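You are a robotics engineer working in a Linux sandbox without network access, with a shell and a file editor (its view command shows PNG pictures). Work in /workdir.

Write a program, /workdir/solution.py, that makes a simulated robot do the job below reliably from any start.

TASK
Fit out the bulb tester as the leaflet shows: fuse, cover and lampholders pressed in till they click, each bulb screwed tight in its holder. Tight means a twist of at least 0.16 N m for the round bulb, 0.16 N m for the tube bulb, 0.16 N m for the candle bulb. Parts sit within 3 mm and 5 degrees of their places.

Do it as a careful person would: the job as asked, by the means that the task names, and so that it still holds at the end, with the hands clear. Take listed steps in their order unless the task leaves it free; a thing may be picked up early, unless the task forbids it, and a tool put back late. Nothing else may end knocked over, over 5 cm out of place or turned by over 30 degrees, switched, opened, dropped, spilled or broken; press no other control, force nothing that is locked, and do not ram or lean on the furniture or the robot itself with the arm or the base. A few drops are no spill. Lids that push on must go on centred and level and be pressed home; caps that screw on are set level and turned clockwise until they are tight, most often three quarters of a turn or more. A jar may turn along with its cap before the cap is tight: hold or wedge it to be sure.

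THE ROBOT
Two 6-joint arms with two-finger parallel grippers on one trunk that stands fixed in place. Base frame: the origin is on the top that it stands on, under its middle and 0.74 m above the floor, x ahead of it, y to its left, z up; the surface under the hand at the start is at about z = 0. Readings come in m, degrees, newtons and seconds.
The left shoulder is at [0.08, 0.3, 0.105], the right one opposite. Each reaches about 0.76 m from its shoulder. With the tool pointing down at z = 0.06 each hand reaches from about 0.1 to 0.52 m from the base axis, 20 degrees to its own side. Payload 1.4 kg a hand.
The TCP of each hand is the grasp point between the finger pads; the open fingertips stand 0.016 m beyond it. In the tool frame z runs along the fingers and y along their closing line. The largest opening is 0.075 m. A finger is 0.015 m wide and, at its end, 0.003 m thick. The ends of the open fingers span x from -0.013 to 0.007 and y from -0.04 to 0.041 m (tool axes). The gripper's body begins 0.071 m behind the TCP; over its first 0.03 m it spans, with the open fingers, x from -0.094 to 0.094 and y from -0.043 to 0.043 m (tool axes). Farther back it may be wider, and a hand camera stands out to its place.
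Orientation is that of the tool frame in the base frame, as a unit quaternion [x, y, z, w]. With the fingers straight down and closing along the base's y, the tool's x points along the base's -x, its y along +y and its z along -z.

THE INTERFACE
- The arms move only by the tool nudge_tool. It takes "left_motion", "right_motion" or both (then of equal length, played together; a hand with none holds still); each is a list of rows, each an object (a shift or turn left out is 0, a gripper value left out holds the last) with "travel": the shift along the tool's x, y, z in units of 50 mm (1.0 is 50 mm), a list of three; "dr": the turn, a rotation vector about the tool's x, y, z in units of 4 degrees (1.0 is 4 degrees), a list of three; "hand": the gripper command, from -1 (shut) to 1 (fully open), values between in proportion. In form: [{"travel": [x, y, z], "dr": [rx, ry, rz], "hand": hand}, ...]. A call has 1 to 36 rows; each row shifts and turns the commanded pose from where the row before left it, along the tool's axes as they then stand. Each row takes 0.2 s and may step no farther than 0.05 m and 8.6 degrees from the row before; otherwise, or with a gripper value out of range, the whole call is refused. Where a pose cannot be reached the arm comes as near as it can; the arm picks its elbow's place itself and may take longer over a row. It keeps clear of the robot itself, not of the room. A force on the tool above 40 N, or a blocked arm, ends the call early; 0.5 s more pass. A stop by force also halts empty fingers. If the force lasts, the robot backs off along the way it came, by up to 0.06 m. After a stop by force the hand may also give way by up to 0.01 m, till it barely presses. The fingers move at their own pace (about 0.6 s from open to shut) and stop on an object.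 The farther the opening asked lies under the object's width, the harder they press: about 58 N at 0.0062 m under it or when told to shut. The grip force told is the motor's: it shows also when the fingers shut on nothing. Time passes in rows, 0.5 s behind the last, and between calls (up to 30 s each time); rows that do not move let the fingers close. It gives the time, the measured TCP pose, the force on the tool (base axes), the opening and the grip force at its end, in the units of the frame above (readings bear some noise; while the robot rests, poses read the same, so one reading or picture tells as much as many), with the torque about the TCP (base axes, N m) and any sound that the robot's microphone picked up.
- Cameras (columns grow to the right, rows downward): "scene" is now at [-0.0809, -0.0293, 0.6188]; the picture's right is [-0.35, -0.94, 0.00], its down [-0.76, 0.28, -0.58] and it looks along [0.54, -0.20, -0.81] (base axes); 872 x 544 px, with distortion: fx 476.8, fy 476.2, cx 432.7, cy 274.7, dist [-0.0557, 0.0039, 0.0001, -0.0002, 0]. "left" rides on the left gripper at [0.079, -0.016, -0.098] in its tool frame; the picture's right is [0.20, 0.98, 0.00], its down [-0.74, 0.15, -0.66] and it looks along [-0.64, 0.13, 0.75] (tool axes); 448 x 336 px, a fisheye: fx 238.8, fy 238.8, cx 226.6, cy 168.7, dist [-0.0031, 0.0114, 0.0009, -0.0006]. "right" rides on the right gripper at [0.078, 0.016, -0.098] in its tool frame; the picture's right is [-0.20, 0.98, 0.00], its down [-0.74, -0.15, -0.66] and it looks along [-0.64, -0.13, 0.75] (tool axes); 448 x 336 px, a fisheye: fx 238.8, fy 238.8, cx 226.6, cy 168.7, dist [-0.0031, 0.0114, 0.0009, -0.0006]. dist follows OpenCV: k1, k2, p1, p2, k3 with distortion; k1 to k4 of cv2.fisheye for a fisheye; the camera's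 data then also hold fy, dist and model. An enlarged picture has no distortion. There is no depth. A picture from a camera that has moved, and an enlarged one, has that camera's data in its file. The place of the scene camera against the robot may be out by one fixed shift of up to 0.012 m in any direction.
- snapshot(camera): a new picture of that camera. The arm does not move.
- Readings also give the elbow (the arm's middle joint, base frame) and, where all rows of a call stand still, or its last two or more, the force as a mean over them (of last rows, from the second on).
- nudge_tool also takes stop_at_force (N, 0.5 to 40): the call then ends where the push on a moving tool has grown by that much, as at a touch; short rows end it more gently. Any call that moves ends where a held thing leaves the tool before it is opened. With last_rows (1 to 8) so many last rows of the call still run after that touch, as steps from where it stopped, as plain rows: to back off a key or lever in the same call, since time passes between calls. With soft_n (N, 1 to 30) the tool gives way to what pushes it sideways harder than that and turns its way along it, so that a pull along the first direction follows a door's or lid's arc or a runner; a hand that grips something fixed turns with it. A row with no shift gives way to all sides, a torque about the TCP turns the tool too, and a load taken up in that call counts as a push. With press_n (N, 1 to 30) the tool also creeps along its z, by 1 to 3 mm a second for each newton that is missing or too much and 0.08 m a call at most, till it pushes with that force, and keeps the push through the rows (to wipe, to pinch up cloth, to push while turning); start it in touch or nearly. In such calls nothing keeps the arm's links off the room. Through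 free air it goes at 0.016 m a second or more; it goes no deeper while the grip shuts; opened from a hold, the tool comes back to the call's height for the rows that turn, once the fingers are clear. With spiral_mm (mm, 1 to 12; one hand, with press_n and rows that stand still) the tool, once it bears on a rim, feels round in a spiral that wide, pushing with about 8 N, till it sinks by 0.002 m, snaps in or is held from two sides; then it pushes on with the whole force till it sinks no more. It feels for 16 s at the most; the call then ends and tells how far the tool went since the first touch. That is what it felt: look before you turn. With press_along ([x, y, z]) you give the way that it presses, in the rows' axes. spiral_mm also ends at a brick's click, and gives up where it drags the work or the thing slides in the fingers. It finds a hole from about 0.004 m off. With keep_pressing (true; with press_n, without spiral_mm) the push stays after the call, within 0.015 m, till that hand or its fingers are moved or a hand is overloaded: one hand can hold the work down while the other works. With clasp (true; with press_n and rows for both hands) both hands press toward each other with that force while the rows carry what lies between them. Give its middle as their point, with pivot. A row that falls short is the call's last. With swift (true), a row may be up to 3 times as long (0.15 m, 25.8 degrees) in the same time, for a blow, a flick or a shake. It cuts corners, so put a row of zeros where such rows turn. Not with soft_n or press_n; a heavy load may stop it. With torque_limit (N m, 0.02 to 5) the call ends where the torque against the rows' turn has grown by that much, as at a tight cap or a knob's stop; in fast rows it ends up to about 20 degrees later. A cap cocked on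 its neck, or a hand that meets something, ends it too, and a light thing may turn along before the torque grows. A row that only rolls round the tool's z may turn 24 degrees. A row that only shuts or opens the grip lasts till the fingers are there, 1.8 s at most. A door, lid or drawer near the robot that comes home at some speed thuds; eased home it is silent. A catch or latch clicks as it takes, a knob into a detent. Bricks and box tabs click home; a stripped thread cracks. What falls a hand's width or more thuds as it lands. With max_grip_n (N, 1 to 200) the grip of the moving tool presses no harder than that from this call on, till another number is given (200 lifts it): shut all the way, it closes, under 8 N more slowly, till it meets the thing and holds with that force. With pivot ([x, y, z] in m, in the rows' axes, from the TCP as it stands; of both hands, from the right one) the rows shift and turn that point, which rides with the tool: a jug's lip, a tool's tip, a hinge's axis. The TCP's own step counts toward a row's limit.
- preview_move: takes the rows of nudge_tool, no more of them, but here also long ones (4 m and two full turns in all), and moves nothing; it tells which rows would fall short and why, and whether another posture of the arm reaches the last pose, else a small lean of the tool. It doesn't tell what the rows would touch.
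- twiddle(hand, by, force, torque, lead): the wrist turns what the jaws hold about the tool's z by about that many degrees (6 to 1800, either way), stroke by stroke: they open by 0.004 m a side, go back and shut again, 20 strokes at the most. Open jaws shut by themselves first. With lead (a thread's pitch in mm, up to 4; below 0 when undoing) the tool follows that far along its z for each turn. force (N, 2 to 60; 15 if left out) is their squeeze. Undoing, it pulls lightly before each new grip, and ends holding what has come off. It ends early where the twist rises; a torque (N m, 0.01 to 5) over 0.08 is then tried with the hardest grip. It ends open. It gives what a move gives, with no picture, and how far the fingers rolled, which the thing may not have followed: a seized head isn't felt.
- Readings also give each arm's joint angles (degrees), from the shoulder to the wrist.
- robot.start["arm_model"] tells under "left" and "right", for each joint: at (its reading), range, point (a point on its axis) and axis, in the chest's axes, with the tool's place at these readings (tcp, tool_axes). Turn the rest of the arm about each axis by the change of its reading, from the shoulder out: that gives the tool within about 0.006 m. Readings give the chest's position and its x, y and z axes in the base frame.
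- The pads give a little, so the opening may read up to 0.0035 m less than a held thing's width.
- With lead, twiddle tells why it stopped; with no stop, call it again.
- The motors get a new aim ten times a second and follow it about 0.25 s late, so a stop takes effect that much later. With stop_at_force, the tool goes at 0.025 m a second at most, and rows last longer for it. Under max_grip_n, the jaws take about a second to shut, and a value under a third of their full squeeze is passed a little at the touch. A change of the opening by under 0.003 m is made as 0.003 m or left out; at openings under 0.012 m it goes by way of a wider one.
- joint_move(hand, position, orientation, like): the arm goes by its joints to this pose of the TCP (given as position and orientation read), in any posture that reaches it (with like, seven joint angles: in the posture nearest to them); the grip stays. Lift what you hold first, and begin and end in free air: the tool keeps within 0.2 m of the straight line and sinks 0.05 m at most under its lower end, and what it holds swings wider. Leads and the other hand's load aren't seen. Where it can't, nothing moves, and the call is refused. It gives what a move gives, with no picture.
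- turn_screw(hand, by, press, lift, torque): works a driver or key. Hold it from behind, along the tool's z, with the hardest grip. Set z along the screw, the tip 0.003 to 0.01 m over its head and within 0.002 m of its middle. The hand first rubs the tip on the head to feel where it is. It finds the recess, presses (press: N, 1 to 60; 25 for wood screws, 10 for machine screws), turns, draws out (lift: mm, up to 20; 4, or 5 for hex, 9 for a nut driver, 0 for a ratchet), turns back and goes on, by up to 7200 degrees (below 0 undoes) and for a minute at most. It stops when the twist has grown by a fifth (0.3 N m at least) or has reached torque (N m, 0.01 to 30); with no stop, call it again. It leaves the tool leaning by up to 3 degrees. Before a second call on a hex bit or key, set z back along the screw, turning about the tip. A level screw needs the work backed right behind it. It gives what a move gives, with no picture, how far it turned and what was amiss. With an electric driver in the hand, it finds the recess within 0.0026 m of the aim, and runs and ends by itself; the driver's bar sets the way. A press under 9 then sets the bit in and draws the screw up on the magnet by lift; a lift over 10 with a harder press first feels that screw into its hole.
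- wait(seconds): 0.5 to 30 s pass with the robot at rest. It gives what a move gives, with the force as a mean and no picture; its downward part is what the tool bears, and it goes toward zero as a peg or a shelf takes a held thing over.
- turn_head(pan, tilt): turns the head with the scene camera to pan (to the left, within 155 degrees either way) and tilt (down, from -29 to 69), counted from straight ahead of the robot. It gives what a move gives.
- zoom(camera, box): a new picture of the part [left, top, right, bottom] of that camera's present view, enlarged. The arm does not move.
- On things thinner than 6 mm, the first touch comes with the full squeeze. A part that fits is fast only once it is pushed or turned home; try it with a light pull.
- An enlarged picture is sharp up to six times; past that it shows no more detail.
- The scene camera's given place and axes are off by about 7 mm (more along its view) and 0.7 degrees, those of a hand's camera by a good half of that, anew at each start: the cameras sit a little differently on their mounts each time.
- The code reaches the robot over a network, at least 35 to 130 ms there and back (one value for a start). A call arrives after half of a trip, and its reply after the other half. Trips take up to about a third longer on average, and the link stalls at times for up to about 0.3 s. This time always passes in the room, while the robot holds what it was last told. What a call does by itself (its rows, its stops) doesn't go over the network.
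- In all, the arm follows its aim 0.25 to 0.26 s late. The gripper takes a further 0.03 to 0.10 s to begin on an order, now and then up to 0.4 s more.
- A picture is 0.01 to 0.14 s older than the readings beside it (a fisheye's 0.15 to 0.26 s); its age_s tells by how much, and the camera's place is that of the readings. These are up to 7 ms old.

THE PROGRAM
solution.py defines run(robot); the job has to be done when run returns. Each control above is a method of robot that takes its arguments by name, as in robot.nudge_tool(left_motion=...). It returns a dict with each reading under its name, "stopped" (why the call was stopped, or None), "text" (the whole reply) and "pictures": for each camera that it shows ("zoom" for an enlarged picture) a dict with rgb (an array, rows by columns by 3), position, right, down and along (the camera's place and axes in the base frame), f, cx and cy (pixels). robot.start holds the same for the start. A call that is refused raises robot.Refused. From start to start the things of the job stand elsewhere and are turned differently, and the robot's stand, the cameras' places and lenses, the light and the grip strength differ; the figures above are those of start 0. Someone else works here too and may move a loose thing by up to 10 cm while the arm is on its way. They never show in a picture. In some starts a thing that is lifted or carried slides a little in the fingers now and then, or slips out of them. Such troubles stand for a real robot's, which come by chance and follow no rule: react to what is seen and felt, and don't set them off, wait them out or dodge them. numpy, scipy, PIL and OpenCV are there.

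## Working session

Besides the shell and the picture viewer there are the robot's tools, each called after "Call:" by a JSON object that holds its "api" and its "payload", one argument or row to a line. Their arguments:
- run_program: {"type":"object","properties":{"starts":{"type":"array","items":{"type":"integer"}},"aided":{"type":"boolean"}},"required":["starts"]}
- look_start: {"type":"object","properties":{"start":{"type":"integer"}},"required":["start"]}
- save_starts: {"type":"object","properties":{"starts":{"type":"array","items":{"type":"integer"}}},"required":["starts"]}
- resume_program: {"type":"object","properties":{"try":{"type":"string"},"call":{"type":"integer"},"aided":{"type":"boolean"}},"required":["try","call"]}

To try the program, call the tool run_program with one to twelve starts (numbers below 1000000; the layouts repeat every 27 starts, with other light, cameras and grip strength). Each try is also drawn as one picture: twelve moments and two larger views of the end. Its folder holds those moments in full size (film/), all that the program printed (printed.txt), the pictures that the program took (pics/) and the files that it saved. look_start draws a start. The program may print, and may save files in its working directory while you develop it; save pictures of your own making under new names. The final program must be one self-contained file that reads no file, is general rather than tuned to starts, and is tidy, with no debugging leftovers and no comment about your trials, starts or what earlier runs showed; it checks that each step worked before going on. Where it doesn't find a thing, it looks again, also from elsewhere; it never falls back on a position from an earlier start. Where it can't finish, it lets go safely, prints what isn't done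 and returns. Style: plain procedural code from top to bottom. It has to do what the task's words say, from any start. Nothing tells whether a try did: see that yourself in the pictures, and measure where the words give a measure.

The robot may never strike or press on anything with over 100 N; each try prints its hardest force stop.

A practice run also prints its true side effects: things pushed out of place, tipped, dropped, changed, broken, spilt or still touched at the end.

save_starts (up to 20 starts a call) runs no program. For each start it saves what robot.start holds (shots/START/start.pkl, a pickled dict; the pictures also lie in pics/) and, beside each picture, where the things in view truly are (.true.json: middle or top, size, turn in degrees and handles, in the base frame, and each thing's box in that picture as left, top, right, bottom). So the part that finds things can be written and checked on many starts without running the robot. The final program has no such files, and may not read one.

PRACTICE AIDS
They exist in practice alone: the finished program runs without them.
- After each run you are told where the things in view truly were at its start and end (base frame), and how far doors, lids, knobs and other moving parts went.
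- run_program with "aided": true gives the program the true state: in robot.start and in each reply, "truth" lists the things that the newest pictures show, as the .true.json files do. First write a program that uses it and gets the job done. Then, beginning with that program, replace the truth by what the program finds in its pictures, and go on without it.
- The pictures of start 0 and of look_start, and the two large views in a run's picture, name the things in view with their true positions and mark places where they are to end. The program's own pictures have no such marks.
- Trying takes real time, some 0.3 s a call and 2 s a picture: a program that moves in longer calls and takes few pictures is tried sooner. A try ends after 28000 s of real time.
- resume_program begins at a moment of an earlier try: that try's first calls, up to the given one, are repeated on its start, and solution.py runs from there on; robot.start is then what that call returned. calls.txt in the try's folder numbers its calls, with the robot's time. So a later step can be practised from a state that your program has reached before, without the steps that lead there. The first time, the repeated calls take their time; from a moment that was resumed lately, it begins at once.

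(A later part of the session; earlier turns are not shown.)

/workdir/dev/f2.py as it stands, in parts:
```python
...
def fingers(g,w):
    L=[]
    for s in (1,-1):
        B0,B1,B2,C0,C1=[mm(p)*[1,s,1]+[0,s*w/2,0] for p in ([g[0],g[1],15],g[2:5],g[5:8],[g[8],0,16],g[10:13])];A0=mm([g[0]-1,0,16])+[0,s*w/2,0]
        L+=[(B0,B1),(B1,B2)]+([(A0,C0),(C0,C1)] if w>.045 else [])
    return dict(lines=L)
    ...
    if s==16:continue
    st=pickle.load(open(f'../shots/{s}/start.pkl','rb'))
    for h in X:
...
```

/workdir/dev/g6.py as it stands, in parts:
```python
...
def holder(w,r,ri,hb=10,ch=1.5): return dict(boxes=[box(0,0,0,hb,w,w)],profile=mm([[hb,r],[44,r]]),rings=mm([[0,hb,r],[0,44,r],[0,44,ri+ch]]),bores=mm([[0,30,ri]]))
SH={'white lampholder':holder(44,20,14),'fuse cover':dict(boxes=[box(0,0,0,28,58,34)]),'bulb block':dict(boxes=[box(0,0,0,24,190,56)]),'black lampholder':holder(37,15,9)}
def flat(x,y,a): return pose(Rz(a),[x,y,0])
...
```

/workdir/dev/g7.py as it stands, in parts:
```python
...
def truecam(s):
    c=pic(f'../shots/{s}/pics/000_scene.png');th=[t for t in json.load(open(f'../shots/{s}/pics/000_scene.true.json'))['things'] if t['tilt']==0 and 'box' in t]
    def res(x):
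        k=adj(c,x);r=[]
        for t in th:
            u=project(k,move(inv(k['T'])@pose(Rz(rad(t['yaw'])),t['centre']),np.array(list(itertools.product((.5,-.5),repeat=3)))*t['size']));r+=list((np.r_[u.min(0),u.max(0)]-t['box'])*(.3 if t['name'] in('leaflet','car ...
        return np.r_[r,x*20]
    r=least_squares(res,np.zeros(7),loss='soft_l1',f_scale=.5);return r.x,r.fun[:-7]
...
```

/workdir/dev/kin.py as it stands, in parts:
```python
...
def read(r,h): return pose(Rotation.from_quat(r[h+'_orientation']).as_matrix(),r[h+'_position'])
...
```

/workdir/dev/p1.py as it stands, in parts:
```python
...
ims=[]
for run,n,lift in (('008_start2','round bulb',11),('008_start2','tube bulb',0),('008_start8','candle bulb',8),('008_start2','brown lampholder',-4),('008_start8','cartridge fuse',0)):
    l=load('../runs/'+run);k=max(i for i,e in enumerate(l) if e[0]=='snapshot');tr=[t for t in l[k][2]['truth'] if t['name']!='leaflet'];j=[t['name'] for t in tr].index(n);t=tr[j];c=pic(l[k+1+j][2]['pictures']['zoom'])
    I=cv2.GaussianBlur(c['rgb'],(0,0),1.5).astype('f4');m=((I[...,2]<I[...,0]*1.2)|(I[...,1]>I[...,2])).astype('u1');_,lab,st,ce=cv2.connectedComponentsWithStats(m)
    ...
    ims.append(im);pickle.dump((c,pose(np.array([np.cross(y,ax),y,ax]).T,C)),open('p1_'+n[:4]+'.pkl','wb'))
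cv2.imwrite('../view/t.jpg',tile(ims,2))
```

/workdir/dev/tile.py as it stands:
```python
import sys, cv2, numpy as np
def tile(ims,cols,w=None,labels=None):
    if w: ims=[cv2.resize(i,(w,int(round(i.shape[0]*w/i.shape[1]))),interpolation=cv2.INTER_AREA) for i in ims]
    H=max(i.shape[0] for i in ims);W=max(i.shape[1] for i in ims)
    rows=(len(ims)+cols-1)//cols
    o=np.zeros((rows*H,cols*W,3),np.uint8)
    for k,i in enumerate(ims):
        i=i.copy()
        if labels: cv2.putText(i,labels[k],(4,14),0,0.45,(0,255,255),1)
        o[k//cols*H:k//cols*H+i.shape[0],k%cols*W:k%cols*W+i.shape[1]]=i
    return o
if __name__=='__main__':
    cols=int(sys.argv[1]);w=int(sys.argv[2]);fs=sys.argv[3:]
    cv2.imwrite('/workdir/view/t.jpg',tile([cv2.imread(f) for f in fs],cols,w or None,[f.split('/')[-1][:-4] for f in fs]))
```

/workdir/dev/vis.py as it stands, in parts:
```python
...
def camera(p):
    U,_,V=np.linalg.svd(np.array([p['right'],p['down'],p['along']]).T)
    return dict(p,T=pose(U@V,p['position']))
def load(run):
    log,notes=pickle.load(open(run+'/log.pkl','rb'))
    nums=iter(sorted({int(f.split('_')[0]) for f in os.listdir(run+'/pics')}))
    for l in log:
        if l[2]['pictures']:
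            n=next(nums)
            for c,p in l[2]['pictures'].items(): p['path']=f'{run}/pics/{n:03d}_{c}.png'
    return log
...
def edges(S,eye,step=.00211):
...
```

View /workdir/view/t.jpg

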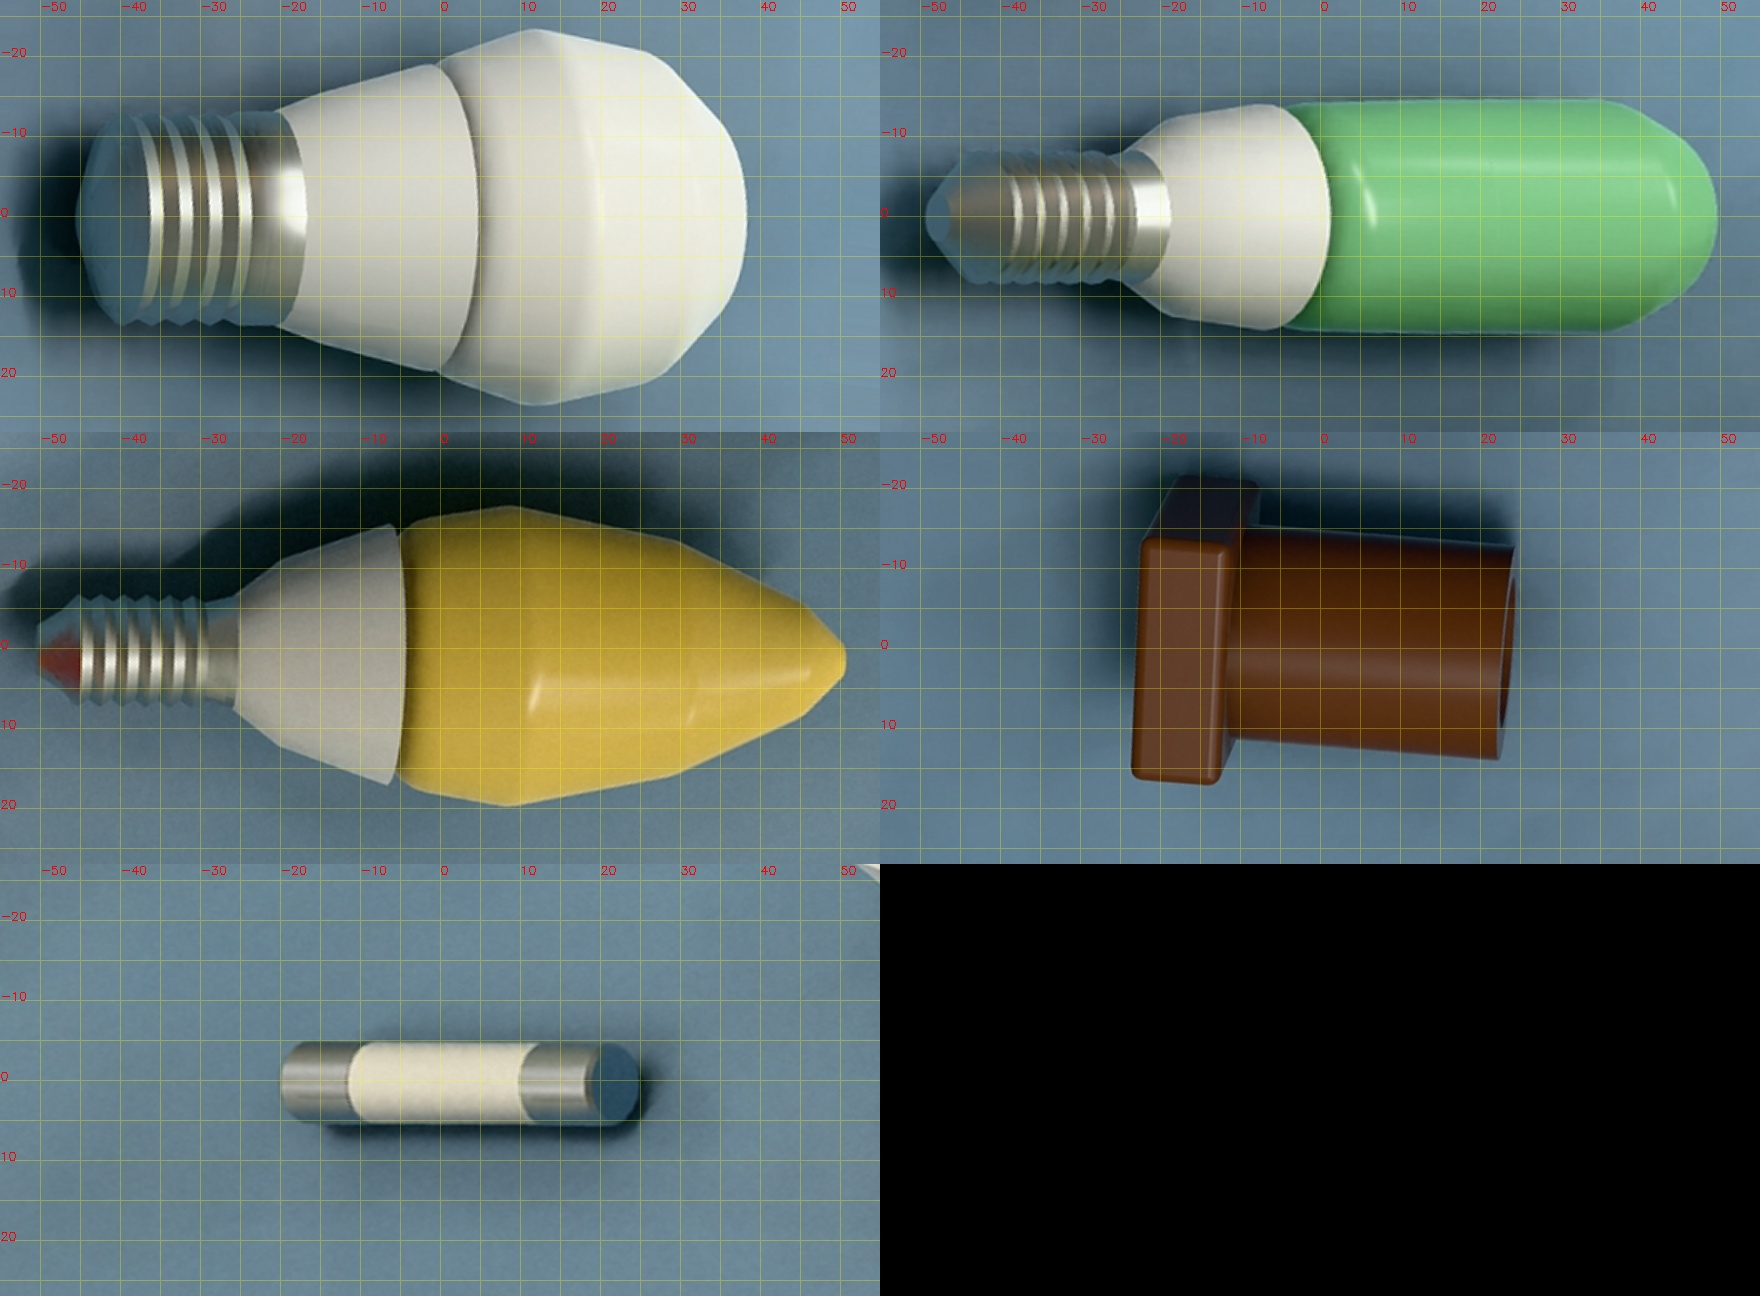

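```bash
mkdir -p /workdir/src; cd /workdir/src; cat > a_geometry.py <<'E'
"""Fits out the bulb tester: fuse, cover, three lampholders, three bulbs.

Every thing has a small 3D model. A model is found in a picture by its colours and then fitted to the picture's
edges. The tester serves as the gauge for the cameras and the arm. Grips and paths are planned against the same
models. Lengths are in metres unless marked as mm, and a pose is a 4 x 4 matrix.
"""
import cv2
import numpy as np
from scipy.optimize import least_squares
from scipy.spatial.transform import Rotation

rad = np.radians
norm = np.linalg.norm
inv = np.linalg.inv
rng = np.random.default_rng(0)
X, Y, Z = 0, 1, 2
UP = np.array([0.0, 0.0, 1.0])
def note(*a): pass  #D
def shown(*a, **k): pass  #D


# ---------------------------------------------------------------- poses

def mm(values):
    return np.array(values, float) / 1000


def unit(v):
    return v / (norm(v, axis=-1, keepdims=True) + 1e-12)


def shift(p):
    p = np.asarray(p, float)
    T = np.tile(np.eye(4), p.shape[:-1] + (1, 1))
    T[..., :3, 3] = p
    return T


def spin(axis, angle):
    T = np.tile(np.eye(4), np.shape(angle) + (1, 1))
    i, j = (axis + 1) % 3, (axis + 2) % 3
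    T[..., i, i] = T[..., j, j] = np.cos(angle)
    T[..., j, i] = np.sin(angle)
    T[..., i, j] = -T[..., j, i]
    return T


def carry(T, points):
    """Points given in the frame T (or in each of many), expressed outside it."""
    return points @ np.swapaxes(T[..., :3, :3], -1, -2) + (T[:3, 3] if T.ndim == 2 else T[..., None, :3, 3])


def nudged(T, step, about=(0, 0, 0)):
    """T shifted by step[:3] and turned by step[3:6] (outer axes) about its own point `about`."""
    step = np.asarray(step, float)
    pivot = T[..., :3, :3] @ np.asarray(about, float) + T[..., :3, 3]
    D = shift(pivot + step[..., :3])
    D[..., :3, :3] = Rotation.from_rotvec(step[..., 3:6]).as_matrix()
    return D @ shift(-pivot) @ T


def gap(A, B, about=(0, 0, 0)):
    """The step for which nudged(A, step, about) is B."""
    turn = Rotation.from_matrix(B[..., :3, :3] @ np.swapaxes(A[..., :3, :3], -1, -2)).as_rotvec()
    return np.concatenate([(B - A)[..., :3, :] @ np.r_[about, 1], turn], -1)


def spread(xy, z, tilt, yaw):
    """Six tolerances from mm and degrees."""
    return np.r_[mm([xy, xy, z]), rad([tilt, tilt, yaw])]


# ---------------------------------------------------------------- models of the things

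COLOURS = ["white", "cream", "red", "brown", "yellow", "green", "black", "wood", "metal"]


def box(length, width, foot, top, x=0, y=0):
    return mm([[x, y, (foot + top) / 2], [length / 2, width / 2, (top - foot) / 2]])


def box_distance(b, P, rounding=0.0):
    d = np.abs(P - b[0]) - b[1] + rounding
    return norm(np.maximum(d, 0), axis=-1) + np.minimum(d.max(-1), 0) - rounding


def lathe_distance(profile, P):
    z, r = P[..., Z], np.hypot(P[..., X], P[..., Y])
    corners = np.vstack([profile[0] * [1, 0], profile, profile[-1] * [1, 0]])
    nearest = np.inf
    for (z0, r0), (dz, dr) in zip(corners, np.diff(corners, axis=0)):
        t = np.clip(((z - z0) * dz + (r - r0) * dr) / (dz * dz + dr * dr), 0, 1)
        nearest = np.minimum(nearest, (z - z0 - t * dz) ** 2 + (r - r0 - t * dr) ** 2)
    return np.sqrt(nearest) * np.where(r < np.interp(z, *profile.T, left=0, right=0), -1, 1)


def jaw_distance(opening, P):
    x, y, z = P[..., X] * 1000, (np.abs(P[..., Y]) - opening / 2) * 1000, P[..., Z] * 1000
    back = np.interp(z, [-46, -40, -28, 16], [-90, -60, -43, -7])
    thickness = np.interp(z, [-50, -12, 16], [24, 7.5, 3])
    return np.maximum.reduce([x - 6, back - x, -y, y - thickness, z - 16, -85 - z]) / 1000


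def distance(model, P):
    """Signed distance from a model to points in its own frame."""
    d = np.full(P.shape[:-1], 9.0)
    for b in model.get("boxes", []):
        d = np.minimum(d, box_distance(b, P, model.get("rounding", 0)))
    if "profile" in model:
        d = np.minimum(d, lathe_distance(model["profile"], P))
    if "opening" in model:
        d = np.minimum(d, jaw_distance(model["opening"], P) - 0.001)
    for x, floor, radius in model.get("bores", []):
        d = np.maximum(d, np.minimum(radius - np.hypot(P[..., X] - x, P[..., Y]), P[..., Z] - floor))
    for b in model.get("pockets", []):
        d = np.maximum(d, -box_distance(b + [0, 0, 0.01], P))
    return d


def finished(bands, rests=((0, 0),), halo=3, marks=(), **model):
    """Adds bounds, coloured surface points and resting poses to a model.

    bands: (height in mm from which it holds, colour); rests: (tilt, turn about its own axis) in degrees;
    marks: (colour, outward direction, points in mm) of patches that tell which way round it is.
    """
    ends = [b[0] + s * b[1] for b in model.get("boxes", []) for s in (1, -1)]
    ends += [[s * r, s * r, z] for z, r in model.get("profile", []) for s in (1, -1)]
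    low, high, halo = np.min(ends, 0), np.max(ends, 0), halo / 1000
    solid = dict(model, bores=[], pockets=[])
    P = rng.uniform(low - 1.5 * halo, high + 1.5 * halo, (20000, 3))
    P = P[np.abs(distance(solid, P) - halo) < halo / 3]
    picked, far = [], np.ones(len(P))
    for _ in range(220):
        picked.append(far.argmax())
        far = np.minimum(far, norm(P - P[picked[-1]], axis=1))
    P = P[picked]
    d = distance(solid, P)
    normals = unit(distance(solid, P[:, None] + 1e-5 * np.eye(3)) - d[:, None])
    skin = P - d[:, None] * normals
    band = np.searchsorted(mm([height for height, _ in bands[1:]]), skin[:, Z])
    colours = [bands[i][1] for i in band]
    spots = skin - normals * halo / 4
    for colour, outward, points in marks:
        spots = np.vstack([spots, mm(points)])
        normals = np.vstack([normals, np.tile(outward, (len(points), 1))])
        colours += [colour] * len(points)
    middle = (low + high) / 2
    resting = [spin(Y, rad(tilt)) @ spin(Z, rad(turn)) @ shift(-middle) for tilt, turn in rests]
    return dict(model, middle=middle, reach=norm(skin - middle, axis=1).max(), skin=skin, spots=spots,
                normals=normals, colours=np.array([COLOURS.index(c) for c in colours]), halo=halo,
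                rests=[shift(-UP * carry(T, skin)[:, Z].min()) @ T for T in resting])


def holder_model(colour, side, outer, inner):
    return finished([(0, colour)], [(0, 0), (94, 0), (180, 0)], boxes=[box(side, side, 0, 10)], rounding=0.0012,
                    profile=mm([[10, outer], [44, outer]]), bores=mm([[0, 28, inner]]),
                    rings=mm([[0, 44, outer], [0, 44, inner + 1.5]]))


def bulb_model(colour, tilts, glass, profile):
    rings = [[0, z, r] for z, r in profile if z in (23.5, glass)]
    return finished([(0, "metal"), (23.5, "white"), (glass, colour)], [(tilt, 0) for tilt in tilts],
                    profile=mm(profile), rings=mm(rings))


def jaw_model(opening):
    """The outline of the fingers as the hand's camera sees it, in the tool's frame."""
    corners = mm([[5.8, 3, 14.5], [6, 7.5, -11.9], [5.9, 21.24, -44.8], [4.8, 0, 15.5], [-6.7, 0, 15.5],
                  [-42.3, 1.3, -27.9]]) + [0, opening / 2, 0]
    lines = [corners[[i, i + 1]] * [1, side, 1] for i in (0, 1, 3, 4) for side in (1, -1)]
    return dict(lines=lines, middle=np.zeros(3))


MODELS = {
    "tester": finished(
        [(0, "cream"), (31, "black")], halo=8,
        boxes=[box(340, 110, 0, 30), box(50, 26, 30, 37, 120)]
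        + [box(6, 3, 36, 47, x, y) for x in (106, 134) for y in (-6.9, 6.9)],
        pockets=[box(side, side, 22, 30, x) for x, side in ((-125, 45.3), (-40, 38.3), (40, 32.3))],
        lines=[mm([[-150, -55, z], [150, -55, z]]) for z in (5, 24)],
        marks=[("black", UP, [(x, y, 37) for x in (99, 116, 120, 124, 141) for y in (-8, 0, 8)]),
               ("green", (0, -1, 0), [(x, -55, 19) for x in range(-140, 141, 20)])]),
    "leaflet": finished([(0, "white")], [(62, 0)], halo=12, boxes=[box(297, 420, 0, 2)]),
    "bulb block": finished([(0, "wood")], halo=6, boxes=[box(190, 56, 0, 24)]),
    "fuse cradle": finished([(0, "wood")], halo=5, boxes=[box(60, 44, 0, 14)]
                            + [box(5, 3, 13, 23, x, y) for x in (-14, 14) for y in (-7, 7)]),
    "cartridge fuse": finished([(-19, "metal"), (-10.5, "white"), (10.5, "metal")], [(90, 0)], halo=2.5,
                               profile=mm([[-19, 5.15], [19, 5.15]]),
                               rings=mm([[0, z, 5.15] for z in (-19, -10.5, 10.5, 19)])),
    "fuse cover": finished([(0, "red")], [(0, 0), (90, 90), (90, 0)], boxes=[box(58, 34, 0, 28)], rounding=0.001),
    "white lampholder": holder_model("white", 44, 19.7, 14.3),
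    "black lampholder": holder_model("black", 37, 14.8, 9.4),
    "brown lampholder": holder_model("brown", 31, 13.3, 7.9),
    "round bulb": bulb_model("white", (79, 0, 180), 43.5, [
        (0, 10), (4, 13), (23.5, 13.2), (28.5, 15.3), (43.5, 19.2), (56, 23.5), (69.5, 20.5), (79.5, 11)]),
    "tube bulb": bulb_model("green", (90, 0), 41, [
        (0, 4), (5, 8.1), (23.5, 8.3), (29, 12.3), (41, 14.1), (44, 14.5), (82, 14.5), (89, 10.5), (92, 5)]),
    "candle bulb": bulb_model("yellow", (82, 101, 0), 43, [
        (0, 3), (5, 6.7), (23.5, 6.9), (29.5, 11.5), (43, 16.2), (46.5, 17), (58, 18.5), (78.5, 14.5), (94, 7),
        (99, 2)]),
}


def edge_points(model, eye):
    """Points on a model's edges and outline as seen from eye, and the way each edge runs."""
    points, ways = [], []
    rounding = model.get("rounding", 0)
    lines = [(a, b, np.zeros(3)) for a, b in model.get("lines", [])]
    for middle, half in model.get("boxes", []) + model.get("pockets", []):
        for axis in (X, Y, Z):
            for signs in ((0, 1, 1), (0, 1, -1), (0, -1, 1), (0, -1, -1)):
                out, along = np.roll(signs, axis), np.eye(3)[axis]
                lines.append((middle + (half - rounding) * (out - along), middle + (half - rounding) * (out + along),
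                              out))
    for a, b, out in lines:
        count = int(np.sqrt(norm(b - a)) * 90)
        P = np.linspace(a, b, count + 1)[1:-1]
        if rounding:
            n = unit(np.cross(b - a, eye - P))
            n *= np.sign(n @ out)[:, None]
            P = P + rounding * n * (n * out >= 0).all(1)[:, None]
        points.append(P)
        ways.append(np.tile(b - a, (len(P), 1)))
    a = np.linspace(0, 2 * np.pi, 44, endpoint=False)
    for x, z, r in model.get("rings", []):
        points.append(np.c_[x + r * np.cos(a), r * np.sin(a), z + 0 * a])
        ways.append(np.c_[-np.sin(a), np.cos(a), 0 * a])
    profile = model.get("profile", [])
    for lower, upper in zip(profile, profile[1:]):
        z, r = np.linspace(lower, upper, int(norm(upper - lower) / 0.0015) + 3)[1:-1].T
        slope = (upper[1] - lower[1]) / (upper[0] - lower[0])
        cosine = (r + slope * (eye[Z] - z)) / np.hypot(eye[X], eye[Y])
        z, r, cosine = (v[np.abs(cosine) < 1] for v in (z, r, cosine))
        for side in (1, -1):
            a = np.arctan2(eye[Y], eye[X]) + side * np.arccos(cosine)
            points.append(np.c_[r * np.cos(a), r * np.sin(a), z])
            ways.append(np.c_[slope * np.cos(a), slope * np.sin(a), 1 + 0 * a])
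    return np.vstack(points), unit(np.vstack(ways))


def screened(model, T, points, eye):
    """Which of the points a model at T hides from eye."""
    rays = unit(eye - points)
    ahead = ((carry(T, model["middle"]) - points) * rays).sum(1)
    reach = model.get("reach", 0.12)
    near = (norm(points + rays * ahead[:, None] - carry(T, model["middle"]), axis=1) < reach) & (ahead > -reach)
    P, rays = carry(inv(T), points[near]), rays[near] @ T[:3, :3]
    hit = np.zeros(len(P), bool)
    for step in range(16 if len(P) else 0):
        d = distance(model, P)
        hit |= d < -0.0001
        P = P + rays * (np.abs(d) + 0.0005 * (step + 1))[:, None]
    near[near] = hit
    return near


E
cat > b_vision.py <<'E'
# ---------------------------------------------------------------- pictures

def camera_pose(shot):
    T = shift(shot["position"])
    T[:3, :3] = Rotation.from_matrix(np.array([shot["right"], shot["down"], shot["along"]]).T).as_matrix()
    return T


def project(picture, P):
    """Pixels of points given in the camera's frame. "lens" corrects the focal length and the picture's middle."""
    x, y, z = P[..., X], P[..., Y], P[..., Z]
    if picture.get("model") == "fisheye":
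        r = np.hypot(x, y) + 1e-9
        angle = np.arctan2(r, z)
        scale = angle * np.polyval(np.r_[picture["dist"][::-1], 1], angle ** 2) / r
    else:
        scale = 1 / np.maximum(z, 0.002)
        if "dist" in picture:
            r2 = np.minimum((x * x + y * y) * scale ** 2, 2.5)
            scale = scale * (1 + r2 * (picture["dist"][0] + r2 * picture["dist"][1]))
    longer, right, down = picture.get("lens", (0, 0, 0))
    scale = scale * (1 + longer)
    return np.stack([picture["cx"] - 0.5 + picture["f"] * (x * scale + right),
                     picture["cy"] - 0.5 + picture.get("fy", picture["f"]) * (y * scale + down)], -1)


def pixels(picture, points):
    return project(picture, carry(inv(picture["pose"]), points))


def pick_pixels(image, uv, *layer):
    rows = np.clip(uv[..., 1] + 0.5, 0, image.shape[0] - 1).astype(int)
    columns = np.clip(uv[..., 0] + 0.5, 0, image.shape[1] - 1).astype(int)
    return image[(rows, columns) + layer]


def bluish(rgb):
    r, g, b = np.moveaxis(cv2.GaussianBlur(rgb, (0, 0), 1.5).astype(float), -1, 0)
    return (b > 1.2 * r) & (b > g) & (g > 55)


def white_balance(rgb):
    """Gains that give the blue bench top its usual colour."""
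    return np.array([95, 128, 152]) / np.median(rgb[bluish(rgb)], axis=0)


def between(value, low, high, soft):
    return np.clip(np.minimum(value - low, high - value) / soft + 0.5, 0, 1)


def colour_maps(picture):
    """For each pixel, how well it agrees with each of COLOURS."""
    if "maps" not in picture:
        r, g, b = np.moveaxis(cv2.GaussianBlur(picture["rgb"], (0, 0), 0.7) * picture["gains"] + 8, -1, 0)
        red, blue, light = np.log(r / g), np.log(b / g), np.maximum(np.maximum(r, g), b)
        grey = between(red, -0.2, 0.15, 0.06)
        maps = np.dstack([
            grey * between(blue - red, -0.2, 0.24, 0.08) * between(light, 85, 999, 40),
            grey * between(blue - red, -0.4, -0.06, 0.08) * between(light, 60, 999, 30),
            between(red, 0.55, 9, 0.2) * between(blue, -0.33, 0.5, 0.15) * between(light, 55, 999, 30),
            between(red, 0.2, 1.1, 0.15) * between(blue + 0.6 * red, -0.3, 0.3, 0.15) * between(light, 28, 150, 20),
            between(red, -0.05, 0.35, 0.1) * between(blue + red, -9, -0.3, 0.12) * between(light, 80, 999, 30),
            between(red, -9, -0.2, 0.1) * between(blue, -9, -0.15, 0.1) * between(light, 45, 999, 20),
            between(red, -0.9, 0.25, 0.15) * between(light, -99, 68, 24),
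            between(red, 0.08, 0.5, 0.08) * between(blue, -0.9, -0.27, 0.1) * between(light, 55, 999, 30),
            between(red, -0.25, 0.25, 0.08) * between(blue - red, -0.35, 0.33, 0.1) * between(light, 50, 999, 30),
        ]).astype(np.float32)
        maps[picture["masked"] > 0] = 0.15
        maps[[0, -1]] = maps[:, [0, -1]] = 0.15
        picture["maps"] = maps
    return picture["maps"]


def colour_match(picture, maps, model, poses):
    """For each pose, how far the model's colours fill its outline and stop there."""
    C = (inv(picture["pose"]) @ poses).astype(np.float32)
    P = carry(C, model["spots"].astype(np.float32))
    normals = model["normals"].astype(np.float32) @ np.swapaxes(C[:, :3, :3], 1, 2)
    facing = -np.einsum("ijk,ijk->ij", P, normals) / np.sqrt(np.einsum("ijk,ijk->ij", P, P))
    inside = pick_pixels(maps, project(picture, P), model["colours"])
    outside = pick_pixels(maps, project(picture, P + 1.25 * model["halo"] * normals), model["colours"])
    front, rim = np.maximum(facing, 0), np.maximum(1 - np.abs(facing) / 0.35, 1e-6)
    return (inside * front).sum(1) / front.sum(1) - 0.7 * (outside * rim).sum(1) / rim.sum(1)


def colour_search(picture, maps, model, poses, freedom, keep=3):
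    """Improves the most promising of the poses by random steps; gives the best few as (match, pose)."""
    scores = np.concatenate([colour_match(picture, maps, model, poses[i:i + 500]) for i in range(0, len(poses), 500)])
    found = []
    for _ in range(keep):
        first = best = poses[scores.argmax()]
        for size in (1, 0.7, 0.5, 0.35, 0.2, 0.1):
            steps = rng.normal(size=(120, 6)) * freedom * size
            steps[0] = 0
            tried = colour_match(picture, maps, model, nudged(best, steps, model["middle"]))
            best = nudged(best, steps[np.argsort(-tried)[:3]].mean(0), model["middle"])
        found.append((tried.max(), best))
        for T in (first, best):
            away = gap(T, poses, model["middle"])
            scores[(norm(away[:, :3], axis=1) < 0.6 * model["reach"]) & (norm(away[:, 3:], axis=1) < 0.6)] = -1
    return sorted(found, key=lambda item: -item[0])


def edge_strength(picture, uv, across, reach):
    """Colour contrast along short lines across the expected edges."""
    image = picture["rgb"].astype(np.float32)
    line = uv[:, None] + across[:, None] * np.arange(-reach - 1, reach + 2)[:, None]
    along = (across[:, ::-1] * [1, -1])[:, None]
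    colour = np.mean([cv2.remap(image, (line + k * along).astype(np.float32), None, cv2.INTER_LINEAR,
                                borderMode=cv2.BORDER_REPLICATE) for k in range(-2, 3)], axis=0)
    return norm(colour[:, 2:] - colour[:, :-2], axis=2) / np.sqrt(colour[:, 1:-1].mean(2) + 10)


def edge_terms(picture, model, T, reach):
    """How each visible edge point moves with the pose (6) and the lens (3), and the contrast across it."""
    eye = picture["pose"][:3, 3]
    P, ways = edge_points(model, carry(inv(T), eye))
    uv = pixels(picture, carry(T, P))
    seen = (uv > 3).all(1) & (uv < np.array(picture["rgb"].shape[1::-1]) - 4).all(1)
    seen &= pick_pixels(picture["masked"], uv) == 0
    for other, place in [(model, T)] + [item for item in picture["screens"] if item[0] is not model]:
        seen[seen] = ~screened(other, place, carry(T, P[seen]), eye)
    if not seen.any():
        return np.zeros((0, 9)), np.zeros((0, 2 * reach + 1))
    P, uv = P[seen], uv[seen]
    across = unit(pixels(picture, carry(T, P + 1e-4 * ways[seen])) - uv)[:, ::-1] * [1, -1]
    moved = pixels(picture, carry(nudged(T, 1e-6 * np.eye(6), model["middle"]), P))
    slopes = np.c_[((moved - uv) * across).sum(2).T / 1e-6, ((uv - [picture["cx"], picture["cy"]]) * across).sum(1),
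                   across * picture["f"]]
    picture["drawn"] = uv  #D
    return slopes, edge_strength(picture, uv, across, reach)


def all_edge_terms(views, T, reach):
    terms = [edge_terms(picture, model, T, reach) for picture, model in views]
    return np.vstack([t[0] for t in terms]), np.vstack([t[1] for t in terms])


def edge_search(views, T, freedom):
    """The pose near T that lays most of the model's edges on contrast. views: (picture, model) pairs."""
    slopes = all_edge_terms(views, T, 1)[0][:, :6]
    if len(slopes) < 10:
        return T
    reach = int(np.clip(2.5 * np.percentile(norm(slopes * freedom, axis=1), 70), 6, 70))
    slopes, contrast = all_edge_terms(views, T, reach)
    some = rng.permutation(len(slopes))[:350]
    slopes, contrast = slopes[some, :6], np.minimum(contrast[some], 5).astype(np.float32)
    steps = rng.normal(size=(3000, 6)) * freedom
    steps[0] = 0
    for blur in np.geomspace(max(0.08 * reach, 1), 0.7, 6):
        soft = cv2.GaussianBlur(cv2.dilate(contrast, np.ones((1, 2 * int(blur) + 1))), (0, 1), blur)
        soft[:, [0, -1]] = 0
        places = np.clip(steps @ slopes.T + reach + 0.5, 0, 2 * reach).astype(int)
        scores = soft[np.arange(len(soft)), places].mean(1) - 0.01 * ((steps / freedom) ** 2).sum(1)
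        elite = steps[np.argsort(-scores)[:40]]
        a, b, c = elite[rng.integers(40, size=(3, 800))]
        steps = np.vstack([elite, a + 0.5 * (b - c)])
    return nudged(T, elite[0], views[0][1]["middle"])


def edge_fit(views, T, freedom, widths=(3, 2, 1.5, 1)):
    """Fits the pose to the nearest edges. Gives it with the share of edge points that found an edge."""
    start, middle = T, views[0][1]["middle"]
    for width in widths:
        reach = int(2.5 * width) + 2
        slopes, contrast = all_edge_terms(views, T, reach)
        if len(slopes) < 10:
            return dict(pose=T, share=0.0, count=0)
        inner, offsets = contrast[:, 1:-1], np.arange(1 - reach, reach)
        peaks = (inner >= contrast[:, :-2]) & (inner > contrast[:, 2:]) & (inner > 0.8)
        i, j = np.arange(len(inner)), (peaks * np.sqrt(inner) * np.exp(-0.5 * (offsets / width) ** 2)).argmax(1)
        a, b, c = contrast[i, j], contrast[i, j + 1], contrast[i, j + 2]
        miss = offsets[j] + peaks[i, j] * 0.5 * (a - c) / np.minimum(a - 2 * b + c, -1e-6)
        J, step = slopes[:, :6], np.zeros(6)
        for scale in (1, 0.8, 0.7):
            weight = peaks[i, j] * np.minimum(b / 4, 1) / (1 + ((miss - J @ step) / (width * scale)) ** 2) ** 2
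            step = np.linalg.solve(J.T @ (J * weight[:, None]) + np.diag(4 / freedom ** 2),
                                   J.T @ (weight * miss) - 4 * gap(start, T, middle) / freedom ** 2)
        T = nudged(T, step, middle)
    miss = miss - J @ step
    good = peaks[i, j] & (np.abs(miss) < 1.2)
    return dict(pose=T, share=good.mean(), count=good.sum(), firmness=slopes.T @ (slopes * weight[:, None]),
                pull=slopes.T @ (weight * miss))


def without_known(picture, model):
    """The colour maps with the other known things and all that lies off the bench blanked out."""
    known = np.zeros(picture["rgb"].shape[:2], np.uint8)
    for other, T in picture["screens"]:
        if other is not model and "skin" in other:
            P = carry(inv(picture["pose"]) @ T, other["skin"] + 0.001 * other["normals"][:len(other["skin"])])
            if (P[:, Z] > 0.02).any():
                outline = cv2.convexHull(project(picture, P[P[:, Z] > 0.02]).astype(np.int32))
                cv2.fillConvexPoly(known, outline, 1 if COLOURS[other["colours"][0]] == "wood" else 2)
    known = cv2.dilate(known, np.ones((3, 3)))
    maps = colour_maps(picture).copy()
    maps[known == 2] = 0.15
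    for colour in ("wood", "brown", "yellow"):
        maps[known == 1, COLOURS.index(colour)] = 0.15
    return maps


def candidates(picture, name, near=None, within=0.0, keep=4):
    """Likely resting poses of a thing on the bench, best first."""
    model = MODELS[name]
    maps = without_known(picture, model)
    if near is None:
        places = rng.uniform([-0.1, -0.95, 0], [0.9, 0.45, 0], (300000, 3))
    else:
        places = near + rng.uniform(-within, within, (20000, 3))
    bench = np.zeros(maps.shape[:2], np.uint8)
    top = cv2.erode(bluish(picture["rgb"]).astype(np.uint8), np.ones((9, 9)))
    if top.any():
        cv2.fillConvexPoly(bench, cv2.convexHull(cv2.findNonZero(top)), 1)
    likely = (maps[..., np.bincount(model["colours"]).argmax()] > 0.6) & (cv2.dilate(bench, np.ones((25, 25))) > 0)
    found = []
    for rest in model["rests"]:
        places[:, Z] = carry(rest, model["middle"])[Z]
        spots = places if name == "leaflet" else places[pick_pixels(likely, pixels(picture, places))]
        if len(spots):
            count = 12000 if name == "leaflet" else 3000 if near is None else 1200
            poses = shift(rng.choice(spots, count) * [1, 1, 0]) @ spin(Z, rng.uniform(0, 2 * np.pi, count)) @ rest
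            found += colour_search(picture, maps, model, poses, spread(1500 * model["halo"], 0, 0, 10), keep)
    return sorted(found, key=lambda item: -item[0])


E
cat > c_arm.py <<'E'
# ---------------------------------------------------------------- the arms' geometry

FEET = {"right": shift([0.06, -0.3, 0.105]), "left": shift([0.06, 0.3, 0.105])}
LINKS = mm([[0, 0, 0], [20, 0, 0], [0, 0, 263.8], [-59.8, 0, 245.15], [0, 0, 73.7], [0, 0, 0], [44, 0, 166.15]])
AXES = (Z, Y, Y, Y, X, Z)
LOWEST, HIGHEST = rad([-148, -88, 22, -88, -88, -118]), rad([148, 118, 175, 88, 88, 118])
ARM_BALLS = {
    1: mm([[0, 0, 0, 52], [0, 0, 50, 42], [0, 0, 90, 38], [0, 0, 130, 38], [0, 0, 175, 48], [0, 0, 220, 56],
           [0, 0, 264, 56]]),
    2: mm([[-35, 0, 25, 48]] + [[-60, 0, z, 38] for z in (60, 100, 140, 180, 215)]),
    3: mm([[0, 0, 0, 46], [-35, 0, 35, 36], [-48, 0, 74, 36], [-75, 0, 74, 36], [0, 0, 60, 40]]),
}
HAND_BALLS = mm([[-44, 0, z, 34] for z in (-160, -135, -110)] + [[-80, 0, -98, 22], [87, 17, -107, 20]]
                + [[x, 10, -112, 10] for x in (0, 20, 40, 60)]
                + [[x, y, -72, 15] for x in (-83, -57, -31, -5) for y in (-34, -11, 11, 34)])
FINGER_BALLS = mm([[3.5, 1.5, 14, 2], [-5.5, 1.5, 14, 2], [3, 2.5, 7, 3], [-10, 2.5, 7, 3], [3, 3, -1, 3.5],
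                   [-7, 3, -1, 3.5], [-17, 3, -1, 3.5], [2, 4, -10, 4.5], [-11, 4, -10, 4.5], [-24, 4, -10, 4.5],
                   [0, 7, -21, 6.5], [-15, 7, -21, 6.5], [-30, 7, -21, 6.5], [-2, 10, -34, 9], [-22, 10, -34, 9],
                   [-42, 10, -35, 9]] + [[x, 14, -54, 12] for x in (-4, -29, -54, -80)])
MAST = mm([[0, 0, 0, 52], [0, 0, 35, 48]] + [[-z * 0.1, 0, z, 34] for z in range(70, 620, 30)])


def link_frames(q, foot):
    """The frames of the six links and of the tool, for one posture or many."""
    frames = [foot]
    for i, axis in enumerate(AXES):
        frames.append(frames[-1] @ shift(LINKS[i]) @ spin(axis, q[..., i]))
    return frames[1:] + [frames[-1] @ shift(LINKS[6])]


def tool_pose(q, foot):
    return link_frames(q, foot)[-1]


def posture_for(T, foot):
    """Joint angles that give a tool pose; NaN where it is out of reach."""
    T = inv(foot) @ T @ shift(-LINKS[6])
    swing = np.arctan2(T[..., Y, 3], T[..., X, 3])
    T = spin(Z, -swing) @ T
    pitch = np.arctan2(T[..., X, Z], T[..., Z, Z]) % (2 * np.pi)
    out = T[..., X, 3] - LINKS[1, X] - LINKS[4, Z] * np.sin(pitch)
    up = T[..., Z, 3] - LINKS[4, Z] * np.cos(pitch)
    upper, fore = norm(LINKS[2]), norm(LINKS[3])
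    cosine = (out ** 2 + up ** 2 - upper ** 2 - fore ** 2) / (2 * upper * fore)
    bend = np.arccos(np.where(np.abs(cosine) <= 1, cosine, np.nan))
    shoulder = np.arctan2(out, up) - np.arctan2(fore * np.sin(bend), upper + fore * cosine)
    elbow = bend + np.arctan2(-LINKS[3, X], LINKS[3, Z])
    return np.stack([swing, shoulder, elbow, pitch - shoulder - elbow, -np.arcsin(np.clip(T[..., Y, Z], -1, 1)),
                     np.arctan2(T[..., Y, X], T[..., Y, Y])], -1)


def joint_loads(q):
    """Roughly the torque that the arm's own weight puts on each joint."""
    frames = link_frames(q, np.eye(4))
    centres = [carry(frames[i], mm([p]))[..., 0, :] for i, p in
               ((1, [0, 0, 132]), (2, [-30, 0, 122]), (3, [0, 0, 37]), (4, [0, 0, 20]), (5, [10, 0, 90]))]
    weights = 9.8 * np.array([1.4, 1.0, 0.45, 0.35, 0.6])
    loads = []
    for i, axis in enumerate(AXES):
        moment = sum(np.cross(centres[k] - frames[i][..., :3, 3], -UP * weights[k]) for k in range(max(i - 1, 0), 5))
        loads.append((moment * frames[i][..., :3, axis]).sum(-1))
    return np.stack(loads, -1)


def hand_balls(opening):
    finger = FINGER_BALLS + [0, opening / 2, 0, 0]
    return np.vstack([HAND_BALLS, finger, finger * [1, -1, 1, 1]])


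def arm_balls(q, foot, opening):
    """Middles and radii of balls that cover the arm, from the shoulder to the fingers."""
    frames = link_frames(q, foot)
    groups = {**ARM_BALLS, 6: hand_balls(opening)}
    return (np.concatenate([carry(frames[i], balls[:, :3]) for i, balls in groups.items()], -2),
            np.concatenate([balls[:, 3] for balls in groups.values()]))


def ball_mask(picture, middles, radii):
    """The pixels that the balls cover."""
    mask = np.zeros(picture["rgb"].shape[:2], np.uint8)
    a = np.linspace(0, 2 * np.pi, 16, endpoint=False)[:, None]
    for middle, radius in zip(carry(inv(picture["pose"]), middles), radii):
        if middle[Z] > 2 * radius:
            u = unit(np.cross(middle, [0, 1, 0]))
            rim = middle + radius * (u * np.cos(a) + unit(np.cross(middle, u)) * np.sin(a))
            cv2.fillConvexPoly(mask, project(picture, rim).astype(np.int32), 1)
    return mask


def read_pose(reply, side):
    T = shift(reply[side + "_position"])
    T[:3, :3] = Rotation.from_quat(reply[side + "_orientation"]).as_matrix()
    return T


E
cd ../dev; cat > build.py <<'E'
import glob,sys
src=''.join(open(f).read() for f in sorted(glob.glob('/workdir/src/*.py')))
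open('/workdir/dev/sol.py','w').write(src)
open('/workdir/dev/final.py','w').write(''.join(l for l in src.splitlines(True) if not l.rstrip().endswith('#D')).rstrip()+'\n')
E
cat > t1.py <<'E'
import sys,pickle,json,time
from sol import *
from tile import tile
np.set_printoptions(precision=1,suppress=True,linewidth=200)
ims=[];PAL=np.array([[255,255,255],[160,220,220],[0,0,255],[20,60,120],[0,255,255],[0,255,0],[120,0,120],[60,140,220]])
for s in map(int,sys.argv[1:]):
    st=pickle.load(open(f'../shots/{s}/start.pkl','rb'));tr={t['name']:t for t in json.load(open(f'../shots/{s}/pics/000_scene.true.json'))['things']}
    p=st['pictures']['scene'];p.update(pose=camera_pose(p),gains=white_balance(p['rgb']),screens=[])
    B=[arm_balls(posture_for(read_pose(st,h),FEET[h]),FEET[h],.075) for h in FEET]+[(MAST[:,:3],MAST[:,3])]
    p['masked']=ball_mask(p,np.vstack([b[0] for b in B]),np.concatenate([b[1] for b in B])+.004)
    im=p['rgb'][...,::-1].copy();cv2.drawContours(im,cv2.findContours(p['masked'],1,1)[0],-1,(255,0,255));out=f'{s} {p["gains"]} ';t0=time.time()
    for n in ['tester','leaflet','fuse cover','tube bulb','bulb block','candle bulb','fuse cradle','brown lampholder','black lampholder','round bulb','white lampholder','cartridge fuse']:
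        c=candidates(p,n,keep=2)
        if not c: continue
        sc,T=c[0];f=edge_fit([(p,MODELS[n])],T,spread(10,10 if n=='tester' else .1,.5 if n=='tester' else .01,5));T=f['pose']
        e=norm((carry(T,MODELS[n]['middle'])-tr[n]['centre'])[:2])*1000 if n in tr else -1
        if n=='tester':
            T0=shift(T[:3,3]*[1,1,0])@spin(Z,np.arctan2(T[1,0],T[0,0]));p['pose']=T0@inv(T)@p['pose'];T=T0
        out+=f'| {n[:3]}{n.split()[-1][:2]} {sc:.2f} {f["share"]:.1f} {e:.0f} '
        if sc>.3:p['screens'].append((MODELS[n],T))
        for u in p['drawn']:cv2.circle(im,tuple((u*16).astype(int)),10,(0,0,255),-1,16,4)
    print(out,'%.0fs'%(time.time()-t0));m=colour_maps(p)[...,:8];ims+=[im,(PAL[m.argmax(2)]*m.max(2)[...,None]).astype('u1')]
cv2.imwrite('../view/t.jpg',tile(ims[:6],2,800))
E
export OMP_NUM_THREADS=1; python3 build.py; python3 t1.py 2 7 4 0 1 12 18 21
```

```text
2 [1.1 1.1 1.1] | teste 0.43 0.2 -1 | leale 0.58 0.6 864 | fusco 0.09 0.7 314 | tubbu 0.95 0.9 3 | bulbl 0.67 0.7 23 | canbu 0.52 0.6 239 | fuscr 0.17 0.2 24 | brola 0.25 0.7 573 | blala 0.75 0.5 301 | roubu 0.89 0.9 2 | whila 0.72 0.4 298 | carfu 0.64 0.7 360  3s
7 [0.9 1.  1.1] | teste 0.76 0.8 -1 | leale 0.75 0.2 109 | fusco 0.77 0.7 6 | tubbu 0.94 1.0 8 | bulbl 0.75 1.0 8 | canbu 0.91 0.9 13 | fuscr 0.67 0.9 9 | brola 0.24 0.3 509 | blala 0.79 0.9 5 | roubu 0.90 1.0 13 | whila 0.66 0.4 355 | carfu 0.88 0.8 11  3s
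4 [0.9 1.  1.1] | teste 0.54 0.8 -1 | leale 0.65 0.2 298 | fusco 0.26 0.4 672 | tubbu 0.39 0.4 256 | bulbl 0.43 0.6 14 | canbu 0.92 0.9 12 | fuscr 0.20 0.5 19 | brola 0.33 0.8 518 | blala 0.69 0.6 335 | roubu 0.95 0.9 10 | whila 0.76 0.4 637 | carfu 0.68 0.5 756  3s
0 [1.  1.  1.1] | teste 0.83 0.6 -1 | leale 0.73 0.2 93 | fusco 0.09 0.5 508 | tubbu 0.95 0.9 17 | bulbl 0.43 0.4 77 | canbu 0.49 0.5 290 | fuscr 0.24 0.2 356 | brola 0.51 0.8 7 | blala 0.65 0.5 514 | roubu 0.67 0.5 374 | whila 0.67 0.6 614 | carfu 0.78 0.7 332  3s
1 [1.1 1.1 1.1] | teste 0.77 0.9 -1 | leale 0.77 0.2 41 | fusco 0.86 0.7 12 | tubbu 0.82 0.8 84 | bulbl 0.73 0.8 28 | canbu 0.92 0.9 11 | fuscr 0.64 0.5 18 | brola 0.15 0.5 25 | blala 0.68 0.5 434 | roubu 0.80 0.4 555 | whila 0.67 0.4 622 | carfu 0.87 0.8 11  3s
12 [0.9 0.9 1. ] | teste 0.35 0.4 -1 | leale 0.80 0.2 829 | fusco 0.24 0.3 -1 | tubbu 0.93 0.9 19 | bulbl 0.59 1.0 21 | canbu 0.49 0.5 391 | fuscr 0.34 0.6 45 | brola 0.41 1.0 11 | blala 0.77 0.9 15 | roubu 0.73 0.6 14 | whila 0.68 0.5 245 | carfu 0.68 0.7 325  3s
18 [1.1 1.2 1.3] | teste 0.60 0.9 -1 | leale 0.76 0.4 127 | fusco 0.11 0.3 603 | tubbu 0.95 0.8 8 | bulbl 0.45 1.0 13 | canbu 0.91 0.9 15 | fuscr 0.18 0.4 438 | brola 0.21 0.4 391 | blala 0.72 0.4 288 | roubu 0.94 0.9 10 | whila 0.73 0.5 416 | carfu 0.68 0.9 298  3s
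21 [1.1 1.1 1.2] | teste 0.81 0.9 -1 | leale 0.75 0.2 8 | fusco 0.69 0.6 19 | tubbu 0.47 0.6 587 | bulbl 0.22 0.6 77 | canbu 0.97 0.9 16 | fuscr 0.41 0.5 81 | brola 0.54 1.0 15 | blala 0.82 0.6 744 | roubu 0.73 0.5 23 | whila 0.72 0.4 337 | carfu 0.82 0.5 -1  3s
```

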